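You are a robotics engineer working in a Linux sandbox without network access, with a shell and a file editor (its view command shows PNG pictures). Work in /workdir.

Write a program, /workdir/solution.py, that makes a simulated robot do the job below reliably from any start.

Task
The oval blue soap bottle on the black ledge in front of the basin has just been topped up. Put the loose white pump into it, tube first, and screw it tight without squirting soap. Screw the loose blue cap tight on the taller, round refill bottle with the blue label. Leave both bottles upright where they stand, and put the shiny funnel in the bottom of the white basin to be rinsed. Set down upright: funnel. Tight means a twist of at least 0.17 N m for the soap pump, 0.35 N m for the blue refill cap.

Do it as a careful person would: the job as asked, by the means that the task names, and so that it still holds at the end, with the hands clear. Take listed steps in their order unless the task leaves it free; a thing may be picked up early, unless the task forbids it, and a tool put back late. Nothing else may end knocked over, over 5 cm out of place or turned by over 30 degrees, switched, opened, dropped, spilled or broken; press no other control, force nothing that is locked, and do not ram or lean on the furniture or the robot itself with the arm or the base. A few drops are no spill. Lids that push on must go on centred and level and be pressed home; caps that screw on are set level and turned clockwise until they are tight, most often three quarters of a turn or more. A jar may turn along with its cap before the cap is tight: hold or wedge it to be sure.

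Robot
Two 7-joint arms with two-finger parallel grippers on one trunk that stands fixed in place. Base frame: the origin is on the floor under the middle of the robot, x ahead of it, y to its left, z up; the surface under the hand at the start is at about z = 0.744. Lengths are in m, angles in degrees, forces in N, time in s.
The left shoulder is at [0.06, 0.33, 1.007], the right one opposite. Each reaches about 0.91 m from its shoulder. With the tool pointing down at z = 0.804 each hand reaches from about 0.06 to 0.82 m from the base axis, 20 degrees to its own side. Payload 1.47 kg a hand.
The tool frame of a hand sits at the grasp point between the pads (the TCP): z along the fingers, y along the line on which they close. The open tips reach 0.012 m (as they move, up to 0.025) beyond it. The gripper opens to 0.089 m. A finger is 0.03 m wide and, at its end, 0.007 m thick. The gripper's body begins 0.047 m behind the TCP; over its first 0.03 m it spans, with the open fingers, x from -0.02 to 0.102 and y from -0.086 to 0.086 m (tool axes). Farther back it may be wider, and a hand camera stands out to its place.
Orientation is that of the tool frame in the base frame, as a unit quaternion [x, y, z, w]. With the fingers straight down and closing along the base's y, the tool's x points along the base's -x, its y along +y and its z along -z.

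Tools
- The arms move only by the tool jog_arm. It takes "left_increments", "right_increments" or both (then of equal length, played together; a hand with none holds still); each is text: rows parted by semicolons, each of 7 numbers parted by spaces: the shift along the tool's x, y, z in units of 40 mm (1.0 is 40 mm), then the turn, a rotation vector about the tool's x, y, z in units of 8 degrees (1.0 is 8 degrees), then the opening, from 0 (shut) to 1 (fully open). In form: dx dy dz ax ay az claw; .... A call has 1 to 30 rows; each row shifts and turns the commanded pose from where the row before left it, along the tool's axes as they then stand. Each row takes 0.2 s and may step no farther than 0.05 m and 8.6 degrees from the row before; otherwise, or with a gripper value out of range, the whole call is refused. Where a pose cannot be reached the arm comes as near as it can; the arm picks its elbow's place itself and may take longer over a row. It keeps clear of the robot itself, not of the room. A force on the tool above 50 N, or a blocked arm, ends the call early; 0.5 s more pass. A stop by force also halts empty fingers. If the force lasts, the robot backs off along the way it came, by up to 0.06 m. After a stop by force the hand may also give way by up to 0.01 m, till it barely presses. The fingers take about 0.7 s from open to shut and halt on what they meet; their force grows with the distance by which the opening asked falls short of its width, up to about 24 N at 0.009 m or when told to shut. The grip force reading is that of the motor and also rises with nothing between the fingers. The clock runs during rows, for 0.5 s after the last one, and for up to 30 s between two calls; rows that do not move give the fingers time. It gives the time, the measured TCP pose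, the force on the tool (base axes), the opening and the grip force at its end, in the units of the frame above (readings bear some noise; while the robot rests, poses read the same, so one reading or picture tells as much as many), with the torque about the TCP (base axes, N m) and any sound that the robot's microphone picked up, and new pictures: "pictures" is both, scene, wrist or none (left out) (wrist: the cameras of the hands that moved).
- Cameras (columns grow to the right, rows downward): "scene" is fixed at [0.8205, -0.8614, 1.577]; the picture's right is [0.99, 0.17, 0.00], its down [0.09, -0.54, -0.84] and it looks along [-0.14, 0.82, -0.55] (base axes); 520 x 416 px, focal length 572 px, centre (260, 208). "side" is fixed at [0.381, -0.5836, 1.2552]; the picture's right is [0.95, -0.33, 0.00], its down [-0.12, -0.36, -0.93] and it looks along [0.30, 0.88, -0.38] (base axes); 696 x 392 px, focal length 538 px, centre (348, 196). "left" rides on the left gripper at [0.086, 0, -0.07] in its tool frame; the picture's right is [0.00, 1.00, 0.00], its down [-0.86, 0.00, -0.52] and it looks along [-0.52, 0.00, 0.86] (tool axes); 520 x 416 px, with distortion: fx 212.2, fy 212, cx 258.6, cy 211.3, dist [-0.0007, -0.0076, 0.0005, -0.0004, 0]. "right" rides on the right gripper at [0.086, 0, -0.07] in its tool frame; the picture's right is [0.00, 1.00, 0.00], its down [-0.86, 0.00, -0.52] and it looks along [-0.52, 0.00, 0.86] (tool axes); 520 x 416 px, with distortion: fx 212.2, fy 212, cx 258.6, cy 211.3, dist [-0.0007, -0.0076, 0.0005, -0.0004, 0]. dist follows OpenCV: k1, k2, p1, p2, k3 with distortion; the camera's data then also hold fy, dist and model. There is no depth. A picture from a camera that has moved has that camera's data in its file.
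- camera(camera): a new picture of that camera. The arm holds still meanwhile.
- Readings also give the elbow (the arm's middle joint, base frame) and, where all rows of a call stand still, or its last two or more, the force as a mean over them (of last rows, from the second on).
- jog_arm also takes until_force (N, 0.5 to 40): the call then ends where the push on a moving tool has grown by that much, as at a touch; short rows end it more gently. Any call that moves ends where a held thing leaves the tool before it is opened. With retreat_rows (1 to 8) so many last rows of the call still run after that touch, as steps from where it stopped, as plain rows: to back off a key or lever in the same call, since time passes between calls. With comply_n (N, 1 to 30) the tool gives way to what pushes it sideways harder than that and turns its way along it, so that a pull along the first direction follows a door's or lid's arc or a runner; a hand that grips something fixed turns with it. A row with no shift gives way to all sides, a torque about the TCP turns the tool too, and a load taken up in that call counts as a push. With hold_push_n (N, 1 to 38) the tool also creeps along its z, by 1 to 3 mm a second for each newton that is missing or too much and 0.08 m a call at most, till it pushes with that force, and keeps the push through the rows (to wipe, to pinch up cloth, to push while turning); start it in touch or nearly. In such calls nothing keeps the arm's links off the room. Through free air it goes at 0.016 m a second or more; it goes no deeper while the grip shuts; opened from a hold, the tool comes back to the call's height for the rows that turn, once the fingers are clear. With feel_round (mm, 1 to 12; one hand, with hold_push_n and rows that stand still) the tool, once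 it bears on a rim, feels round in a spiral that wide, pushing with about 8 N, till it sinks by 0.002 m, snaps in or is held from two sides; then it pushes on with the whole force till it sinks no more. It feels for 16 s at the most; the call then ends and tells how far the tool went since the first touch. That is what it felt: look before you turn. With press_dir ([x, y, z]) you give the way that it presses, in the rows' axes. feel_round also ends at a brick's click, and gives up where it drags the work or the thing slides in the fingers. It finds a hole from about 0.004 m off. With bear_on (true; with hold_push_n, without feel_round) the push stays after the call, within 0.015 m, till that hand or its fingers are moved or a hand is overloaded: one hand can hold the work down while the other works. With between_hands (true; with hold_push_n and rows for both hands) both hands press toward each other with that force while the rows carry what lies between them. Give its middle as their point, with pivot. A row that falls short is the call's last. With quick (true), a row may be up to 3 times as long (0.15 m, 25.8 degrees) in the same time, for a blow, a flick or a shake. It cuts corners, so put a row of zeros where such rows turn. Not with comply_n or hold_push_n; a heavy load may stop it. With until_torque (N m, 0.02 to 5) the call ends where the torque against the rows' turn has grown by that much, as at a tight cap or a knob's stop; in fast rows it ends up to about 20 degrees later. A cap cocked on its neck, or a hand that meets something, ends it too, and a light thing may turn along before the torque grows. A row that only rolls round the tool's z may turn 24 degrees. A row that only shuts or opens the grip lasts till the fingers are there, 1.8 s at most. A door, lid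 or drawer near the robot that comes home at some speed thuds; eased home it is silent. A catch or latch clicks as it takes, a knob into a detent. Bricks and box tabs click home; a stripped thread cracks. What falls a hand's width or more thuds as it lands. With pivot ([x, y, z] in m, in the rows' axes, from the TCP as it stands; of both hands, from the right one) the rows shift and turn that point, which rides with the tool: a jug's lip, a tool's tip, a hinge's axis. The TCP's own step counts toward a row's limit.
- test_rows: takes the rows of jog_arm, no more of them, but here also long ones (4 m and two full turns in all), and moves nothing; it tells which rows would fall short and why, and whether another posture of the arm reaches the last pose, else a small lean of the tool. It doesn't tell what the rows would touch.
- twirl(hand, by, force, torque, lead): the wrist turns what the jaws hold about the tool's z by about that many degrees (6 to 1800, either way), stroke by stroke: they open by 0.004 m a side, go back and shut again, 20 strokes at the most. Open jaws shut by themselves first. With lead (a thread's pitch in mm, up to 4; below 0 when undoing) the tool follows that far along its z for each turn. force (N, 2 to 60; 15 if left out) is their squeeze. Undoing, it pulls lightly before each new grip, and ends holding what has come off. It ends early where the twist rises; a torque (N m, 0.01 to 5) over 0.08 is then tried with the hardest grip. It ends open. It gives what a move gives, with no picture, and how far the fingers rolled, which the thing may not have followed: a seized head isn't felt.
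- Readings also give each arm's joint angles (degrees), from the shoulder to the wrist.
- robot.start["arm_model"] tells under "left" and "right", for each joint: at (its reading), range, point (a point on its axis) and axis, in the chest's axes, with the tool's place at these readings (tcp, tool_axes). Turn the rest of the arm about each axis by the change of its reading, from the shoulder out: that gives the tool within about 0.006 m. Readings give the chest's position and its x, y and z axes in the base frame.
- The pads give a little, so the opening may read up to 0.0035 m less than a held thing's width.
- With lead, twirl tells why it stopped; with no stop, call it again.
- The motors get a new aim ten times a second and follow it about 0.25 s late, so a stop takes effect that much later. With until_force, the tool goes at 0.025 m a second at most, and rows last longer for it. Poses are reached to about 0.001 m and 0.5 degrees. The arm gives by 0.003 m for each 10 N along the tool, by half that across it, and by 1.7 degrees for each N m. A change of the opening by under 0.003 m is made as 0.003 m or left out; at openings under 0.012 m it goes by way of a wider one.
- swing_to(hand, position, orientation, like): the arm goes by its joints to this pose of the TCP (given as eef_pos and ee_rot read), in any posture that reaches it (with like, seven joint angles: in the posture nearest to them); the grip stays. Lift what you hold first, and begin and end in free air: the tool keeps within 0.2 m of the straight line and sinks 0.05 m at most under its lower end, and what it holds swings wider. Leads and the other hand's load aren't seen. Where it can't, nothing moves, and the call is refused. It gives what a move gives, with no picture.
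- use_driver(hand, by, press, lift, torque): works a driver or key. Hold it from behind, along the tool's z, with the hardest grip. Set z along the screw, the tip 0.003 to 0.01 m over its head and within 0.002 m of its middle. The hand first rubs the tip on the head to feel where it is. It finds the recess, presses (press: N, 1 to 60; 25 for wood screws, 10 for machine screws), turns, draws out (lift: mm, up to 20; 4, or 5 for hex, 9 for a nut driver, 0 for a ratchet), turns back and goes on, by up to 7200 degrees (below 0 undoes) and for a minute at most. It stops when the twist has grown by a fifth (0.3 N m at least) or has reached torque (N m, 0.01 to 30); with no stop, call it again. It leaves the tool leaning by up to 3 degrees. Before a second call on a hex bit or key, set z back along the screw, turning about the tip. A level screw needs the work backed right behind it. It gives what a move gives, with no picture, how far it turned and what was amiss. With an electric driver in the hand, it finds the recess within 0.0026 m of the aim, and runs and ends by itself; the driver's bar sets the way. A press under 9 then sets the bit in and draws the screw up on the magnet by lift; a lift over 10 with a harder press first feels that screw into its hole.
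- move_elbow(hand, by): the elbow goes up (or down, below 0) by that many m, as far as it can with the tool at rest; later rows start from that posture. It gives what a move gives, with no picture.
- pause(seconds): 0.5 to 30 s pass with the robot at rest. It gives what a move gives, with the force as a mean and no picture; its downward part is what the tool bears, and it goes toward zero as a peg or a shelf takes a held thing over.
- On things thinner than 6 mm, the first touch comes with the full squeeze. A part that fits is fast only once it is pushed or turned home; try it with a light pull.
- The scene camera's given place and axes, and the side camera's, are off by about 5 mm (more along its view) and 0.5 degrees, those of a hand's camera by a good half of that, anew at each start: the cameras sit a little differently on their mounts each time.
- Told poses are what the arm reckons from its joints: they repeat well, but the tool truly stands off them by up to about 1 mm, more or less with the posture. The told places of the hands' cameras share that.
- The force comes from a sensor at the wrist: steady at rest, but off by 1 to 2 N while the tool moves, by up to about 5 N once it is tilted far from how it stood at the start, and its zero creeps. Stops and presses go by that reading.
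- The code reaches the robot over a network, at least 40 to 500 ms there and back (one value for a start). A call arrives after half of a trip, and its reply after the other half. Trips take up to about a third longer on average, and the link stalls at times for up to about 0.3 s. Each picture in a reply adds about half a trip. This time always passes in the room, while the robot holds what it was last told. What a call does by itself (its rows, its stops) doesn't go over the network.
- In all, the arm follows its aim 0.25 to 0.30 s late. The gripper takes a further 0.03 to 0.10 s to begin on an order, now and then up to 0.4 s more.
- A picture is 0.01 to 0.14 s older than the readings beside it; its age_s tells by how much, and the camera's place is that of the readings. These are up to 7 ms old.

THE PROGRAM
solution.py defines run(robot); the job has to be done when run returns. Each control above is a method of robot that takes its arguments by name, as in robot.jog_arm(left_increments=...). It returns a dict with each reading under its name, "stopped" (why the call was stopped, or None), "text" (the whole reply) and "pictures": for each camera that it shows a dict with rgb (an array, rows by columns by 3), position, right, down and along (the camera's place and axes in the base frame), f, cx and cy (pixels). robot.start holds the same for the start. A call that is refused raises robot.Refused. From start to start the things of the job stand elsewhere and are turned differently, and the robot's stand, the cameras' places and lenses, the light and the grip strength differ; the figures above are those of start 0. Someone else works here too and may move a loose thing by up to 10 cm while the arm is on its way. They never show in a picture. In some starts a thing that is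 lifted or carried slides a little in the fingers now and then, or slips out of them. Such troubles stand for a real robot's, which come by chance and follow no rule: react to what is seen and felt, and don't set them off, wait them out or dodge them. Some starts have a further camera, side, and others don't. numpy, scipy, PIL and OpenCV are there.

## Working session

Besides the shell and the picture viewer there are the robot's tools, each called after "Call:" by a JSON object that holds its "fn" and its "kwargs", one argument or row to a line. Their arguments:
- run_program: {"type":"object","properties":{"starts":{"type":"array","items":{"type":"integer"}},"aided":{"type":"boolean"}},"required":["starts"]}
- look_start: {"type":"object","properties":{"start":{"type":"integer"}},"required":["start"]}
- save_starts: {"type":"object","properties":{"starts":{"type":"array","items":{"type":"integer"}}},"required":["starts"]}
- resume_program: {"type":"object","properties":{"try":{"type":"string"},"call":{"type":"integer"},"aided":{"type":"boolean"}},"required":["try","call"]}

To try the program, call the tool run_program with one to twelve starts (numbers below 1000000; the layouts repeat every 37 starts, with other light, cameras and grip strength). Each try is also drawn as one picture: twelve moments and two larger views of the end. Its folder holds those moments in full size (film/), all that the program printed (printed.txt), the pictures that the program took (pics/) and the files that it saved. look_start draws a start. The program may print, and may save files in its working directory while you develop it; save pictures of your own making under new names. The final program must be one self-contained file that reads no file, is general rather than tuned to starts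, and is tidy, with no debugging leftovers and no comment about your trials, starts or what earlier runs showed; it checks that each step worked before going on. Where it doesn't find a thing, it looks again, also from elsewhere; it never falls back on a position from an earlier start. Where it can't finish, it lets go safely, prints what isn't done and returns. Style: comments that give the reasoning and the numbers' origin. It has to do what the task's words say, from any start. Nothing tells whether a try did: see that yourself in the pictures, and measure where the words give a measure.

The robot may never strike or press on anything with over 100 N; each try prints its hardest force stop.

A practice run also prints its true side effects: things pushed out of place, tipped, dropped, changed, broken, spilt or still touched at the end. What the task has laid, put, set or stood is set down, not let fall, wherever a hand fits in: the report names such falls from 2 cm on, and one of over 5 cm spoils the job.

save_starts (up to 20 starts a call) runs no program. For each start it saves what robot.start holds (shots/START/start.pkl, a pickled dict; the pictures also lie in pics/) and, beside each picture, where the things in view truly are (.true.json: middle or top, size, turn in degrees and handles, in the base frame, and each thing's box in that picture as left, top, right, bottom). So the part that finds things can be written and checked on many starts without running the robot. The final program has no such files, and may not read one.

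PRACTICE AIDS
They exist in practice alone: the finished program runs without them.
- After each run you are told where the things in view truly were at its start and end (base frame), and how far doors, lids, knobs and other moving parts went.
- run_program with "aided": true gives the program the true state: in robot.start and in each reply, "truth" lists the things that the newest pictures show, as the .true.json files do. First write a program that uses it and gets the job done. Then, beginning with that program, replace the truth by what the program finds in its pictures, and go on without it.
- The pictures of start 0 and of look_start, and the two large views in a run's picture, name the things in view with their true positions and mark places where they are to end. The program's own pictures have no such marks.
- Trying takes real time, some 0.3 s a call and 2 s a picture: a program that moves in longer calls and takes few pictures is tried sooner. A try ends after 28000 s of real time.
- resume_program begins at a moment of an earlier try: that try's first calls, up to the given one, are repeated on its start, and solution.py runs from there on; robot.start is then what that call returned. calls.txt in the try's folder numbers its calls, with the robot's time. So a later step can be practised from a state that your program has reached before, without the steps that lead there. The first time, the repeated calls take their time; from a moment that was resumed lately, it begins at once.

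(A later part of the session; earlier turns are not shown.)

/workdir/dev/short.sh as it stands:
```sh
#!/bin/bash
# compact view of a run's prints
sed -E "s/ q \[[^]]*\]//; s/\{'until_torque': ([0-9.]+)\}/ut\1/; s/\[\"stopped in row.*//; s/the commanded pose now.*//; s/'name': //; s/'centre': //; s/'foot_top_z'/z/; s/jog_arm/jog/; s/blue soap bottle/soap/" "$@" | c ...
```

Call:
{"fn": "run_program", "kwargs": {
  "starts": [4],
  "aided": true
}}

```text
start 4: the program ran to its end; ended at 197 s after 114 calls; force stops 0; side effects: refill is still touched; picture: runs/021_start4/film.png
truly, at the start (base frame, m): blue soap bottle middle [0.516, 0.207, 0.805], turned -96.0 degrees; soap refill bottle middle [0.524, -0.01, 0.83], turned 169.0 degrees; funnel middle [0.519, 0.434, 0.783], turned 41.0 degrees; basin top [0.766, 0.22, 0.78], turned -90.0 degrees; blue refill cap middle [0.5, 0.29, 0.753], turned -90.0 degrees; soap pump head middle [0.504, 0.09, 0.755], slid to -0.0 (shut 0.0, open 0.011); soap pump middle [0.538, 0.165, 0.758], turned -19.0 degrees
truly, at the end (base frame, m): blue soap bottle middle [0.516, 0.208, 0.805], turned -95.0 degrees; soap refill bottle middle [0.524, -0.009, 0.83], turned 169.0 degrees; funnel middle [0.519, 0.434, 0.783], turned 41.0 degrees; basin top [0.766, 0.22, 0.78], turned -90.0 degrees; soap pump head middle [0.515, 0.217, 0.895], slid to -0.0 (shut 0.0, open 0.011); soap pump middle [0.516, 0.208, 0.813], turned -174.0 degrees; blue refill cap middle [0.5, 0.29, 0.753], turned -90.0 degrees; tap knob middle [0.869, 0.216, 1.034], turned to 0.0 degrees (shut 0.0, open 90.0)
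truly, parts that move: soap pump head slides from 0 (shut) to 11 (open) mm: -0 at the start, -0 to -0 on the way, -0 at the end; tap knob turns from 0 (shut) to 90 (open) degrees: 0 at the start, 0 to 0 on the way, 0 at the end; spare pump head slides from 0 (shut) to 11 (open) mm: -0 at the start, -0 to -0 on the way, -0 at the end

#95 169.2 jog_arm left  [0.5158, 0.2074, 0.8797] q [-125, -9, 139, 124, 7, 49, -63]  F [-0.4, 0.3, -0.2] M [-0.03, -0.05, 0.01] w 0.038 0.1  
#96 170.6 jog_arm left  [0.5152, 0.2077, 0.95] q [-121, -1, 136, 119, 1, 60, -59]  F [-0.5, 0.3, -0.5] M [-0.04, -0.06, 0.0] w 0.038 0.1  
#97 171.8 jog_arm right  [0.5108, 0.209, 0.793] q [42, 70, 40, 81, -128, 97, 134]  F [0.3, -0.9, 0.8] M [0.02, 0.12, 0.12] w 0.0884 0.1  
#98 173.4 jog_arm right  [0.4419, 0.2163, 0.8008] q [46, 68, 42, 87, -123, 104, 136]  F [0.1, -0.7, 0.6] M [0.02, 0.09, 0.12] w 0.0884 0.1  
== step close_refill 1.40938859
#99 175.8 swing_to right  [0.3556, 0.3294, 0.899] q [21, 58, 68, 96, -114, 57, 143] dq 1 F [0.2, -0.7, 0.0] M [0.06, 0.03, 0.07] w 0.0884 0.1  
#100 177.5 swing_to right  [0.3211, 0.2119, 0.8093] q [9, 61, 72, 103, -74, 62, 145] dq 1 F [0.7, -0.6, 0.3] M [0.06, 0.11, 0.04] w 0.0884 0.0  
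#101 179.3 swing_to right  [0.2252, 0.131, 0.8212] q [-3, 66, 77, 109, -37, 68, 149] dq 2 F [0.7, -0.8, 0.3] M [0.1, 0.06, -0.04] w 0.0884 0.0  
#102 181.2 swing_to right  [0.1607, 0.0997, 0.9325] q [-13, 62, 77, 116, 9, 71, 148] dq 4 F [0.3, -0.3, -0.1] M [0.02, 0.01, -0.03] w 0.0884 0.0  
#103 182.9 swing_to right  [0.2373, 0.0866, 1.0291] q [-33, 69, 78, 127, 46, 66, 135] dq 3 F [0.4, -0.6, -0.5] M [0.01, 0.01, -0.05] w 0.0884 0.1  
#104 184.6 swing_to right  [0.3715, 0.0305, 1.0644] q [-53, 76, 79, 140, 83, 58, 121] dq 2 F [0.5, -0.4, -0.2] M [-0.02, -0.09, 0.04] w 0.0884 0.1  
#105 186.3 swing_to right  [0.4585, -0.0623, 1.0266] q [-72, 83, 79, 152, 121, 51, 106] dq 0 F [0.5, -0.7, -0.2] M [-0.04, -0.08, 0.1] w 0.0884 0.1  
#106 187.6 swing_to right  [0.4779, -0.0565, 0.8292] q [-63, 81, 62, 144, 135, 43, 125] dq 1 F [0.6, -1.5, 0.2] M [-0.04, 0.01, 0.2] w 0.0884 0.1  
#107 188.7 jog_arm right  [0.4782, -0.056, 0.8309] q [-63, 81, 63, 144, 136, 43, 125]  F [0.6, -0.9, 0.2] M [-0.03, 0.0, 0.16] w 0.0884 0.1  
#108 snap right 
#109 190.0 jog_arm right  [0.4779, -0.0556, 0.83] q [-62, 81, 63, 144, 137, 44, 124]  F [0.5, -1.1, 0.0] M [-0.01, -0.01, 0.16] w 0.0884 0.1  
#110 193.3 jog_arm right {'until_force': 5} [0.5208, -0.0127, 0.8295] q [-52, 83, 65, 134, 141, 43, 124]  F [0.5, -1.2, 0.0] M [-0.01, -0.02, 0.18] w 0.0884 0.1  
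#111 195.3 jog_arm right  [0.5203, -0.013, 0.8302] q [-52, 83, 65, 134, 141, 43, 124]  F [0.4, -1.3, 0.0] M [0.03, 0.02, 0.13] w 0.0653 27.4  
#112 snap right 
lean 0
UNFINISHED the left hand has no room there
#113 snap left 
#114 snap right 
cpu 2.5527270590000004
```

```bash
cd /workdir; W=170 dev/short.sh runs/021_start4/printed.txt | sed -n 1,115p
```

```text
#1 1.3 jog left  [0.3613, 0.3539, 1.0977]  F [0.0, 0.1, 0.0] M [-0.01, 0.0, 0.0] w 0.0296 0.1  
#2 3.7 swing_to left  [0.5042, 0.2073, 1.0902] dq 2 F [0.3, -0.7, -0.3] M [0.08, 0.03, 0.06] w 0.0296 0.0  
#3 5.8 swing_to left  [0.5395, 0.1495, 1.0871] dq 1 F [0.7, -2.0, -0.3] M [0.15, 0.05, 0.24] w 0.0296 0.0  
#4 7.9 swing_to left  [0.4733, 0.207, 1.0587] dq 2 F [0.9, -2.1, -0.1] M [0.08, 0.04, 0.33] w 0.0296 0.1  
#5 9.5 swing_to left  [0.4056, 0.2806, 1.0706] dq 2 F [0.5, -2.0, 0.8] M [-0.06, 0.12, 0.3] w 0.0296 0.1  
#6 10.5 jog left  [0.4063, 0.2793, 1.0693]  F [0.3, -2.0, 0.9] M [-0.07, 0.13, 0.25] w 0.0296 0.0  
#7 snap left 
#8 13.0 jog left  [0.4065, 0.2802, 1.02]  F [0.1, -1.2, -0.3] M [0.15, 0.0, 0.13] w 0.0296 0.1  
#9 14.0 jog left  [0.4066, 0.28, 1.0201]  F [0.2, -1.2, -0.1] M [0.14, 0.02, 0.12] w 0.0296 0.1  
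#10 snap left 
#11 16.2 swing_to left  [0.557, 0.2319, 1.223] dq 3 F [0.8, -2.0, -0.3] M [0.06, 0.01, 0.26] w 0.0296 0.1  
#12 17.9 swing_to left  [0.5453, 0.1383, 1.3355] dq 0 F [1.2, -1.3, -0.6] M [-0.02, -0.02, 0.07] w 0.0296 0.1  
#13 19.7 swing_to left  [0.4746, 0.138, 1.2794] dq 3 F [0.5, -1.2, -0.3] M [0.11, 0.04, 0.06] w 0.0296 0.0  
#14 21.4 swing_to left  [0.349, 0.2729, 1.2276] dq 0 F [0.0, -0.3, -0.1] M [0.05, 0.01, 0.01] w 0.0296 0.1  
#15 22.8 jog right  [0.4621, -0.0144, 1.122]  F [0.4, -0.2, 0.3] M [0.02, 0.06, 0.0] w 0.0299 0.1  
#16 25.7 swing_to right  [0.4678, -0.0424, 1.0531] dq 2 F [0.1, -0.1, 0.3] M [0.02, 0.03, 0.01] w 0.0299 0.1  
#17 28.5 swing_to right  [0.4678, -0.0074, 1.0382] dq 1 F [0.3, -0.4, 0.6] M [0.06, 0.1, 0.02] w 0.0299 0.1  
#18 31.2 swing_to right  [0.4058, 0.0906, 1.0199] dq 3 F [0.3, -0.2, 0.4] M [-0.01, 0.05, 0.02] w 0.0299 0.1  
#19 32.2 jog right  [0.4061, 0.089, 1.0201]  F [0.4, 0.1, 0.3] M [-0.01, 0.04, -0.02] w 0.0299 0.1  
#20 snap right 
#21 34.7 jog right  [0.4065, 0.0907, 1.0205]  F [0.1, -0.4, 0.4] M [0.04, 0.05, 0.03] w 0.0299 0.0  
#22 35.7 jog right  [0.4056, 0.0901, 1.0195]  F [0.3, -0.5, 0.5] M [0.06, 0.09, 0.05] w 0.0299 0.0  
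#23 snap right 
== step close_soap 0.4393214999999999
#24 39.6 swing_to right  [0.4445, 0.1122, 0.9004] dq 3 F [-0.1, -0.3, 0.3] M [0.03, 0.02, 0.03] w 0.0299 0.1  
#25 43.1 swing_to right  [0.4934, 0.1174, 0.8334] dq 2 F [-0.1, -0.2, 0.5] M [0.02, 0.01, 0.01] w 0.0299 0.1  
#26 44.6 jog right  [0.4932, 0.1174, 0.8334]  F [-0.2, -0.2, 0.6] M [0.03, 0.0, 0.01] w 0.0368 0.1  
#27 snap right 
#28 47.6 jog right {'until_force': 5} [0.5068, 0.1164, 0.7953]  F [0.0, -0.2, 0.6] M [0.03, 0.03, 0.02] w 0.0368 0.1  
#29 snap right 
#30 49.5 jog right {'until_force': 5} [0.5142, 0.1155, 0.7774]  F [0.0, -0.5, 0.5] M [0.08, 0.03, 0.03] w 0.0368 0.0  
#31 50.7 jog right  [0.514, 0.1154, 0.7771]  F [0.0, -0.5, 0.5] M [0.08, 0.02, 0.03] w 0.0284 27.9  
#32 snap right 
   held moved [0. 0. 0.] 90
#33 55.2 jog right  [0.5227, 0.1119, 0.9273]  F [0.2, -0.3, 0.4] M [0.05, 0.06, 0.02] w 0.0281 27.7  
#34 snap right 
   held moved [-0.0001 -0.0005 -0.0007] 90
#35 59.2 swing_to right  [0.5528, 0.1206, 0.9745] dq 3 F [0.1, -0.6, 0.4] M [0.05, 0.07, 0.06] w 0.0281 27.8  
#36 62.7 swing_to right  [0.5361, 0.1821, 1.074] dq 1 F [0.1, -0.2, 0.4] M [-0.01, 0.07, 0.02] w 0.0281 27.9  
#37 64.5 swing_to right  [0.4964, 0.2034, 0.9976] dq 1 F [-0.1, -0.7, 0.5] M [-0.01, 0.07, 0.09] w 0.0275 28.0  
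#38 65.5 jog right  [0.4972, 0.2027, 0.9987]  F [0.2, -0.4, 0.3] M [-0.01, 0.05, 0.05] w 0.0275 28.0  
#39 snap right 
   held moved [-0.0022  0.0003 -0.001 ] 4
#40 67.0 jog right  [0.4977, 0.1979, 0.9915]  F [0.0, -0.3, 0.8] M [-0.03, 0.12, 0.04] w 0.0275 28.0  
#41 68.0 jog right  [0.4989, 0.1984, 0.9908]  F [0.3, -0.4, 0.4] M [-0.03, 0.06, 0.07] w 0.0275 28.0  
#42 69.0 jog right  [0.4987, 0.197, 0.9905]  F [0.3, -0.2, 0.5] M [-0.03, 0.08, 0.02] w 0.0275 27.6  
#43 snap right 
   held moved [-0.      0.0004 -0.0005] 0
#44 71.2 jog right  [0.4977, 0.198, 0.9663]  F [0.0, -0.4, 0.6] M [-0.04, 0.08, 0.05] w 0.0275 28.2  
#45 snap right 
   held moved [0.0002 0.0002 0.001 ] 0
#46 73.0 jog right  [0.4976, 0.2041, 0.9287]  F [0.5, -0.2, 0.3] M [-0.02, 0.06, 0.04] w 0.0275 28.1  
#47 73.9 jog right  [0.4957, 0.2042, 0.9297]  F [0.1, -0.3, 0.4] M [-0.03, 0.06, 0.05] w 0.0275 28.5  
#48 75.1 jog right  [0.4973, 0.204, 0.9279]  F [0.2, 0.0, 0.3] M [-0.02, 0.05, 0.01] w 0.0275 27.7  
#49 snap right 
   held moved [ 0.0004 -0.0001 -0.0006] 0
#50 76.8 jog right  [0.4971, 0.2042, 0.8912]  F [0.3, -0.3, 0.5] M [-0.03, 0.08, 0.05] w 0.0275 27.4  
#51 snap right 
   held moved [-0.0003  0.0003  0.0002] 0
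#52 78.2 jog right  [0.4972, 0.2044, 0.8885]  F [0.1, -0.2, 0.3] M [-0.03, 0.05, 0.04] w 0.0275 27.9  
#53 79.2 jog right  [0.4975, 0.2042, 0.8875]  F [0.1, -0.3, 0.3] M [-0.03, 0.05, 0.04] w 0.0275 27.7  
#54 82.5 jog right {'until_force': 3} [0.4973, 0.2047, 0.8722]  F [0.3, -0.5, 1.4] M [-0.07, 0.12, 0.08] w 0.0275 28.0 stopped in row 13 (right hand): the force on the to
#55 83.7 jog right  [0.4972, 0.2047, 0.8722]  F [0.4, -0.4, 0.8] M [-0.03, 0.1, 0.07] w 0.0447 0.1  
#56 84.9 jog right  [0.4381, 0.1934, 0.8726]  F [0.2, -0.4, 0.6] M [-0.02, 0.09, 0.04] w 0.0447 0.0  
#57 86.6 jog right  [0.4523, 0.214, 0.8001]  F [0.7, -0.2, 0.5] M [-0.01, 0.09, 0.0] w 0.0447 0.1  
#58 88.1 jog right  [0.4512, 0.2135, 0.7999]  F [0.2, -0.5, 0.5] M [0.0, 0.06, 0.06] w 0.0887 0.0  
#59 snap right 
#60 89.5 jog right  [0.4516, 0.2151, 0.8001]  F [0.3, -0.2, 0.8] M [0.0, 0.11, 0.03] w 0.0887 0.0  
#61 92.8 jog right {'until_force': 5} [0.5112, 0.209, 0.7926]  F [0.3, -0.3, 0.7] M [0.01, 0.11, 0.03] w 0.0887 0.1  
#62 94.6 jog right  [0.5109, 0.2091, 0.7927]  F [0.1, -0.3, 0.8] M [0.02, 0.1, 0.05] w 0.0763 26.8  
#63 snap right 
#64 98.3 jog left  [0.5159, 0.2074, 0.9531]  F [0.3, 0.3, -0.2] M [-0.02, 0.03, 0.0] w 0.0296 0.1  
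#65 99.8 jog left  [0.5157, 0.2073, 0.9533]  F [-0.1, 0.2, -0.3] M [-0.02, -0.02, 0.0] w 0.0377 0.2  
#66 snap left 
#67 snap right 
#68 102.4 jog left  [0.517, 0.2089, 0.8841]  F [-0.1, 0.1, -0.1] M [0.0, -0.02, 0.0] w 0.0377 0.1  
#69 103.4 jog left  [0.5155, 0.2079, 0.8828]  F [0.0, 0.1, -0.2] M [-0.01, 0.01, 0.0] w 0.0377 0.0  
#70 104.7 jog left  [0.5159, 0.2081, 0.8832]  F [1.0, 0.8, 0.3] M [0.0, -0.03, 0.01] w 0.0281 27.6  
#71 111.5 jog left ut0.12 [0.5154, 0.2083, 0.8829]  F [1.7, 0.9, -0.2] M [0.06, -0.15, 0.0] w 0.0281 27.8  
#72 119.9 jog left ut0.12 [0.5162, 0.2078, 0.8818]  F [1.4, 2.2, -0.2] M [0.09, -0.15, 0.03] w 0.0281 27.5  
#73 122.4 jog left ut0.12 [0.516, 0.2076, 0.881]  F [0.3, 1.4, 0.1] M [0.01, -0.04, 0.01] w 0.0281 27.4  
stroke 269.58353138582936 269.58353138582936 0.0
#74 snap right 
#75 124.8 jog left  [0.5157, 0.2071, 0.8812]  F [-0.3, -0.2, -0.2] M [0.02, -0.04, 0.0] w 0.038 0.0  
#76 130.6 jog left  [0.5175, 0.2102, 0.9368]  F [0.0, -0.2, -0.3] M [0.04, 0.0, 0.0] w 0.038 0.1  
#77 132.2 jog left  [0.5162, 0.2077, 0.8802]  F [-0.2, -0.2, -0.2] M [0.04, -0.03, 0.0] w 0.038 0.1  
#78 133.2 jog left  [0.5161, 0.2093, 0.8815]  F [-0.4, 0.2, -0.2] M [-0.02, -0.05, 0.0] w 0.038 0.1  
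#79 134.6 jog left  [0.5161, 0.2086, 0.8815]  F [-0.1, -1.5, 0.2] M [-0.05, -0.05, 0.0] w 0.0281 27.7  
#80 140.6 jog left ut0.12 [0.5167, 0.2086, 0.8809]  F [1.0, -1.5, 0.0] M [-0.08, -0.17, 0.03] w 0.0281 28.3  
#81 145.1 jog left ut0.12 [0.5157, 0.2082, 0.8808]  F [1.3, 1.1, -0.4] M [0.04, -0.1, 0.0] w 0.0281 28.2  
stroke 179.7716391399215 449.35517052575085 0.0
#82 snap right 
#83 147.4 jog left  [0.5161, 0.2079, 0.8814]  F [-0.5, 0.0, -0.4] M [0.01, -0.07, 0.0] w 0.038 0.0  
#84 153.3 jog left  [0.5155, 0.2082, 0.9368]  F [-0.2, -0.4, -0.2] M [0.07, -0.02, 0.0] w 0.038 0.1  
#85 154.9 jog left  [0.5167, 0.2079, 0.8808]  F [-0.2, -0.1, -0.2] M [0.02, -0.04, 0.0] w 0.038 0.0  
#86 155.9 jog left  [0.515, 0.2079, 0.8823]  F [0.1, -0.1, -0.3] M [0.02, 0.02, 0.0] w 0.038 0.2  
#87 156.9 jog left  [0.5163, 0.2078, 0.881]  F [-0.4, -0.1, -0.2] M [0.03, -0.06, 0.0] w 0.038 0.0  
#88 158.1 jog left  [0.5163, 0.2081, 0.8812]  F [-0.5, 1.1, 0.1] M [0.06, -0.07, 0.0] w 0.0281 27.6  
#89 162.0 jog left ut0.12 [0.5163, 0.2082, 0.8807]  F [-0.4, 0.3, -0.1] M [0.0, -0.04, -0.15] w 0.0281 27.6 stopped in row 16 (left hand): the torque grew by the amount a
#90 163.4 jog left  [0.5163, 0.2081, 0.8807]  F [-0.3, -0.7, 0.1] M [0.01, -0.02, 0.17] w 0.0281 28.0  
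#91 164.9 jog left  [0.5161, 0.2078, 0.8807]  F [0.4, 0.6, -0.3] M [-0.04, 0.02, 0.21] w 0.0281 28.5  
#92 166.3 jog left  [0.5164, 0.2077, 0.8807]  F [-1.0, 1.7, 0.0] M [0.07, 0.01, 0.23] w 0.0281 27.9  
#93 167.7 jog left  [0.516, 0.2075, 0.8807]  F [-0.2, 1.6, 2.0] M [-0.03, 0.09, 0.28] w 0.0281 28.1  
stroke 82.9675195987351 532.3226901244859 0.23
#94 snap right 
#95 169.2 jog left  [0.5158, 0.2074, 0.8797]  F [-0.4, 0.3, -0.2] M [-0.03, -0.05, 0.01] w 0.038 0.1  
#96 170.6 jog left  [0.5152, 0.2077, 0.95]  F [-0.5, 0.3, -0.5] M [-0.04, -0.06, 0.0] w 0.038 0.1  
#97 171.8 jog right  [0.5108, 0.209, 0.793]  F [0.3, -0.9, 0.8] M [0.02, 0.12, 0.12] w 0.0884 0.1  
#98 173.4 jog right  [0.4419, 0.2163, 0.8008]  F [0.1, -0.7, 0.6] M [0.02, 0.09, 0.12] w 0.0884 0.1  
== step close_refill 1.40938859
#99 175.8 swing_to right  [0.3556, 0.3294, 0.899] dq 1 F [0.2, -0.7, 0.0] M [0.06, 0.03, 0.07] w 0.0884 0.1  
#100 177.5 swing_to right  [0.3211, 0.2119, 0.8093] dq 1 F [0.7, -0.6, 0.3] M [0.06, 0.11, 0.04] w 0.0884 0.0  
#101 179.3 swing_to right  [0.2252, 0.131, 0.8212] dq 2 F [0.7, -0.8, 0.3] M [0.1, 0.06, -0.04] w 0.0884 0.0  
#102 181.2 swing_to right  [0.1607, 0.0997, 0.9325] dq 4 F [0.3, -0.3, -0.1] M [0.02, 0.01, -0.03] w 0.0884 0.0  
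#103 182.9 swing_to right  [0.2373, 0.0866, 1.0291] dq 3 F [0.4, -0.6, -0.5] M [0.01, 0.01, -0.05] w 0.0884 0.1  
```

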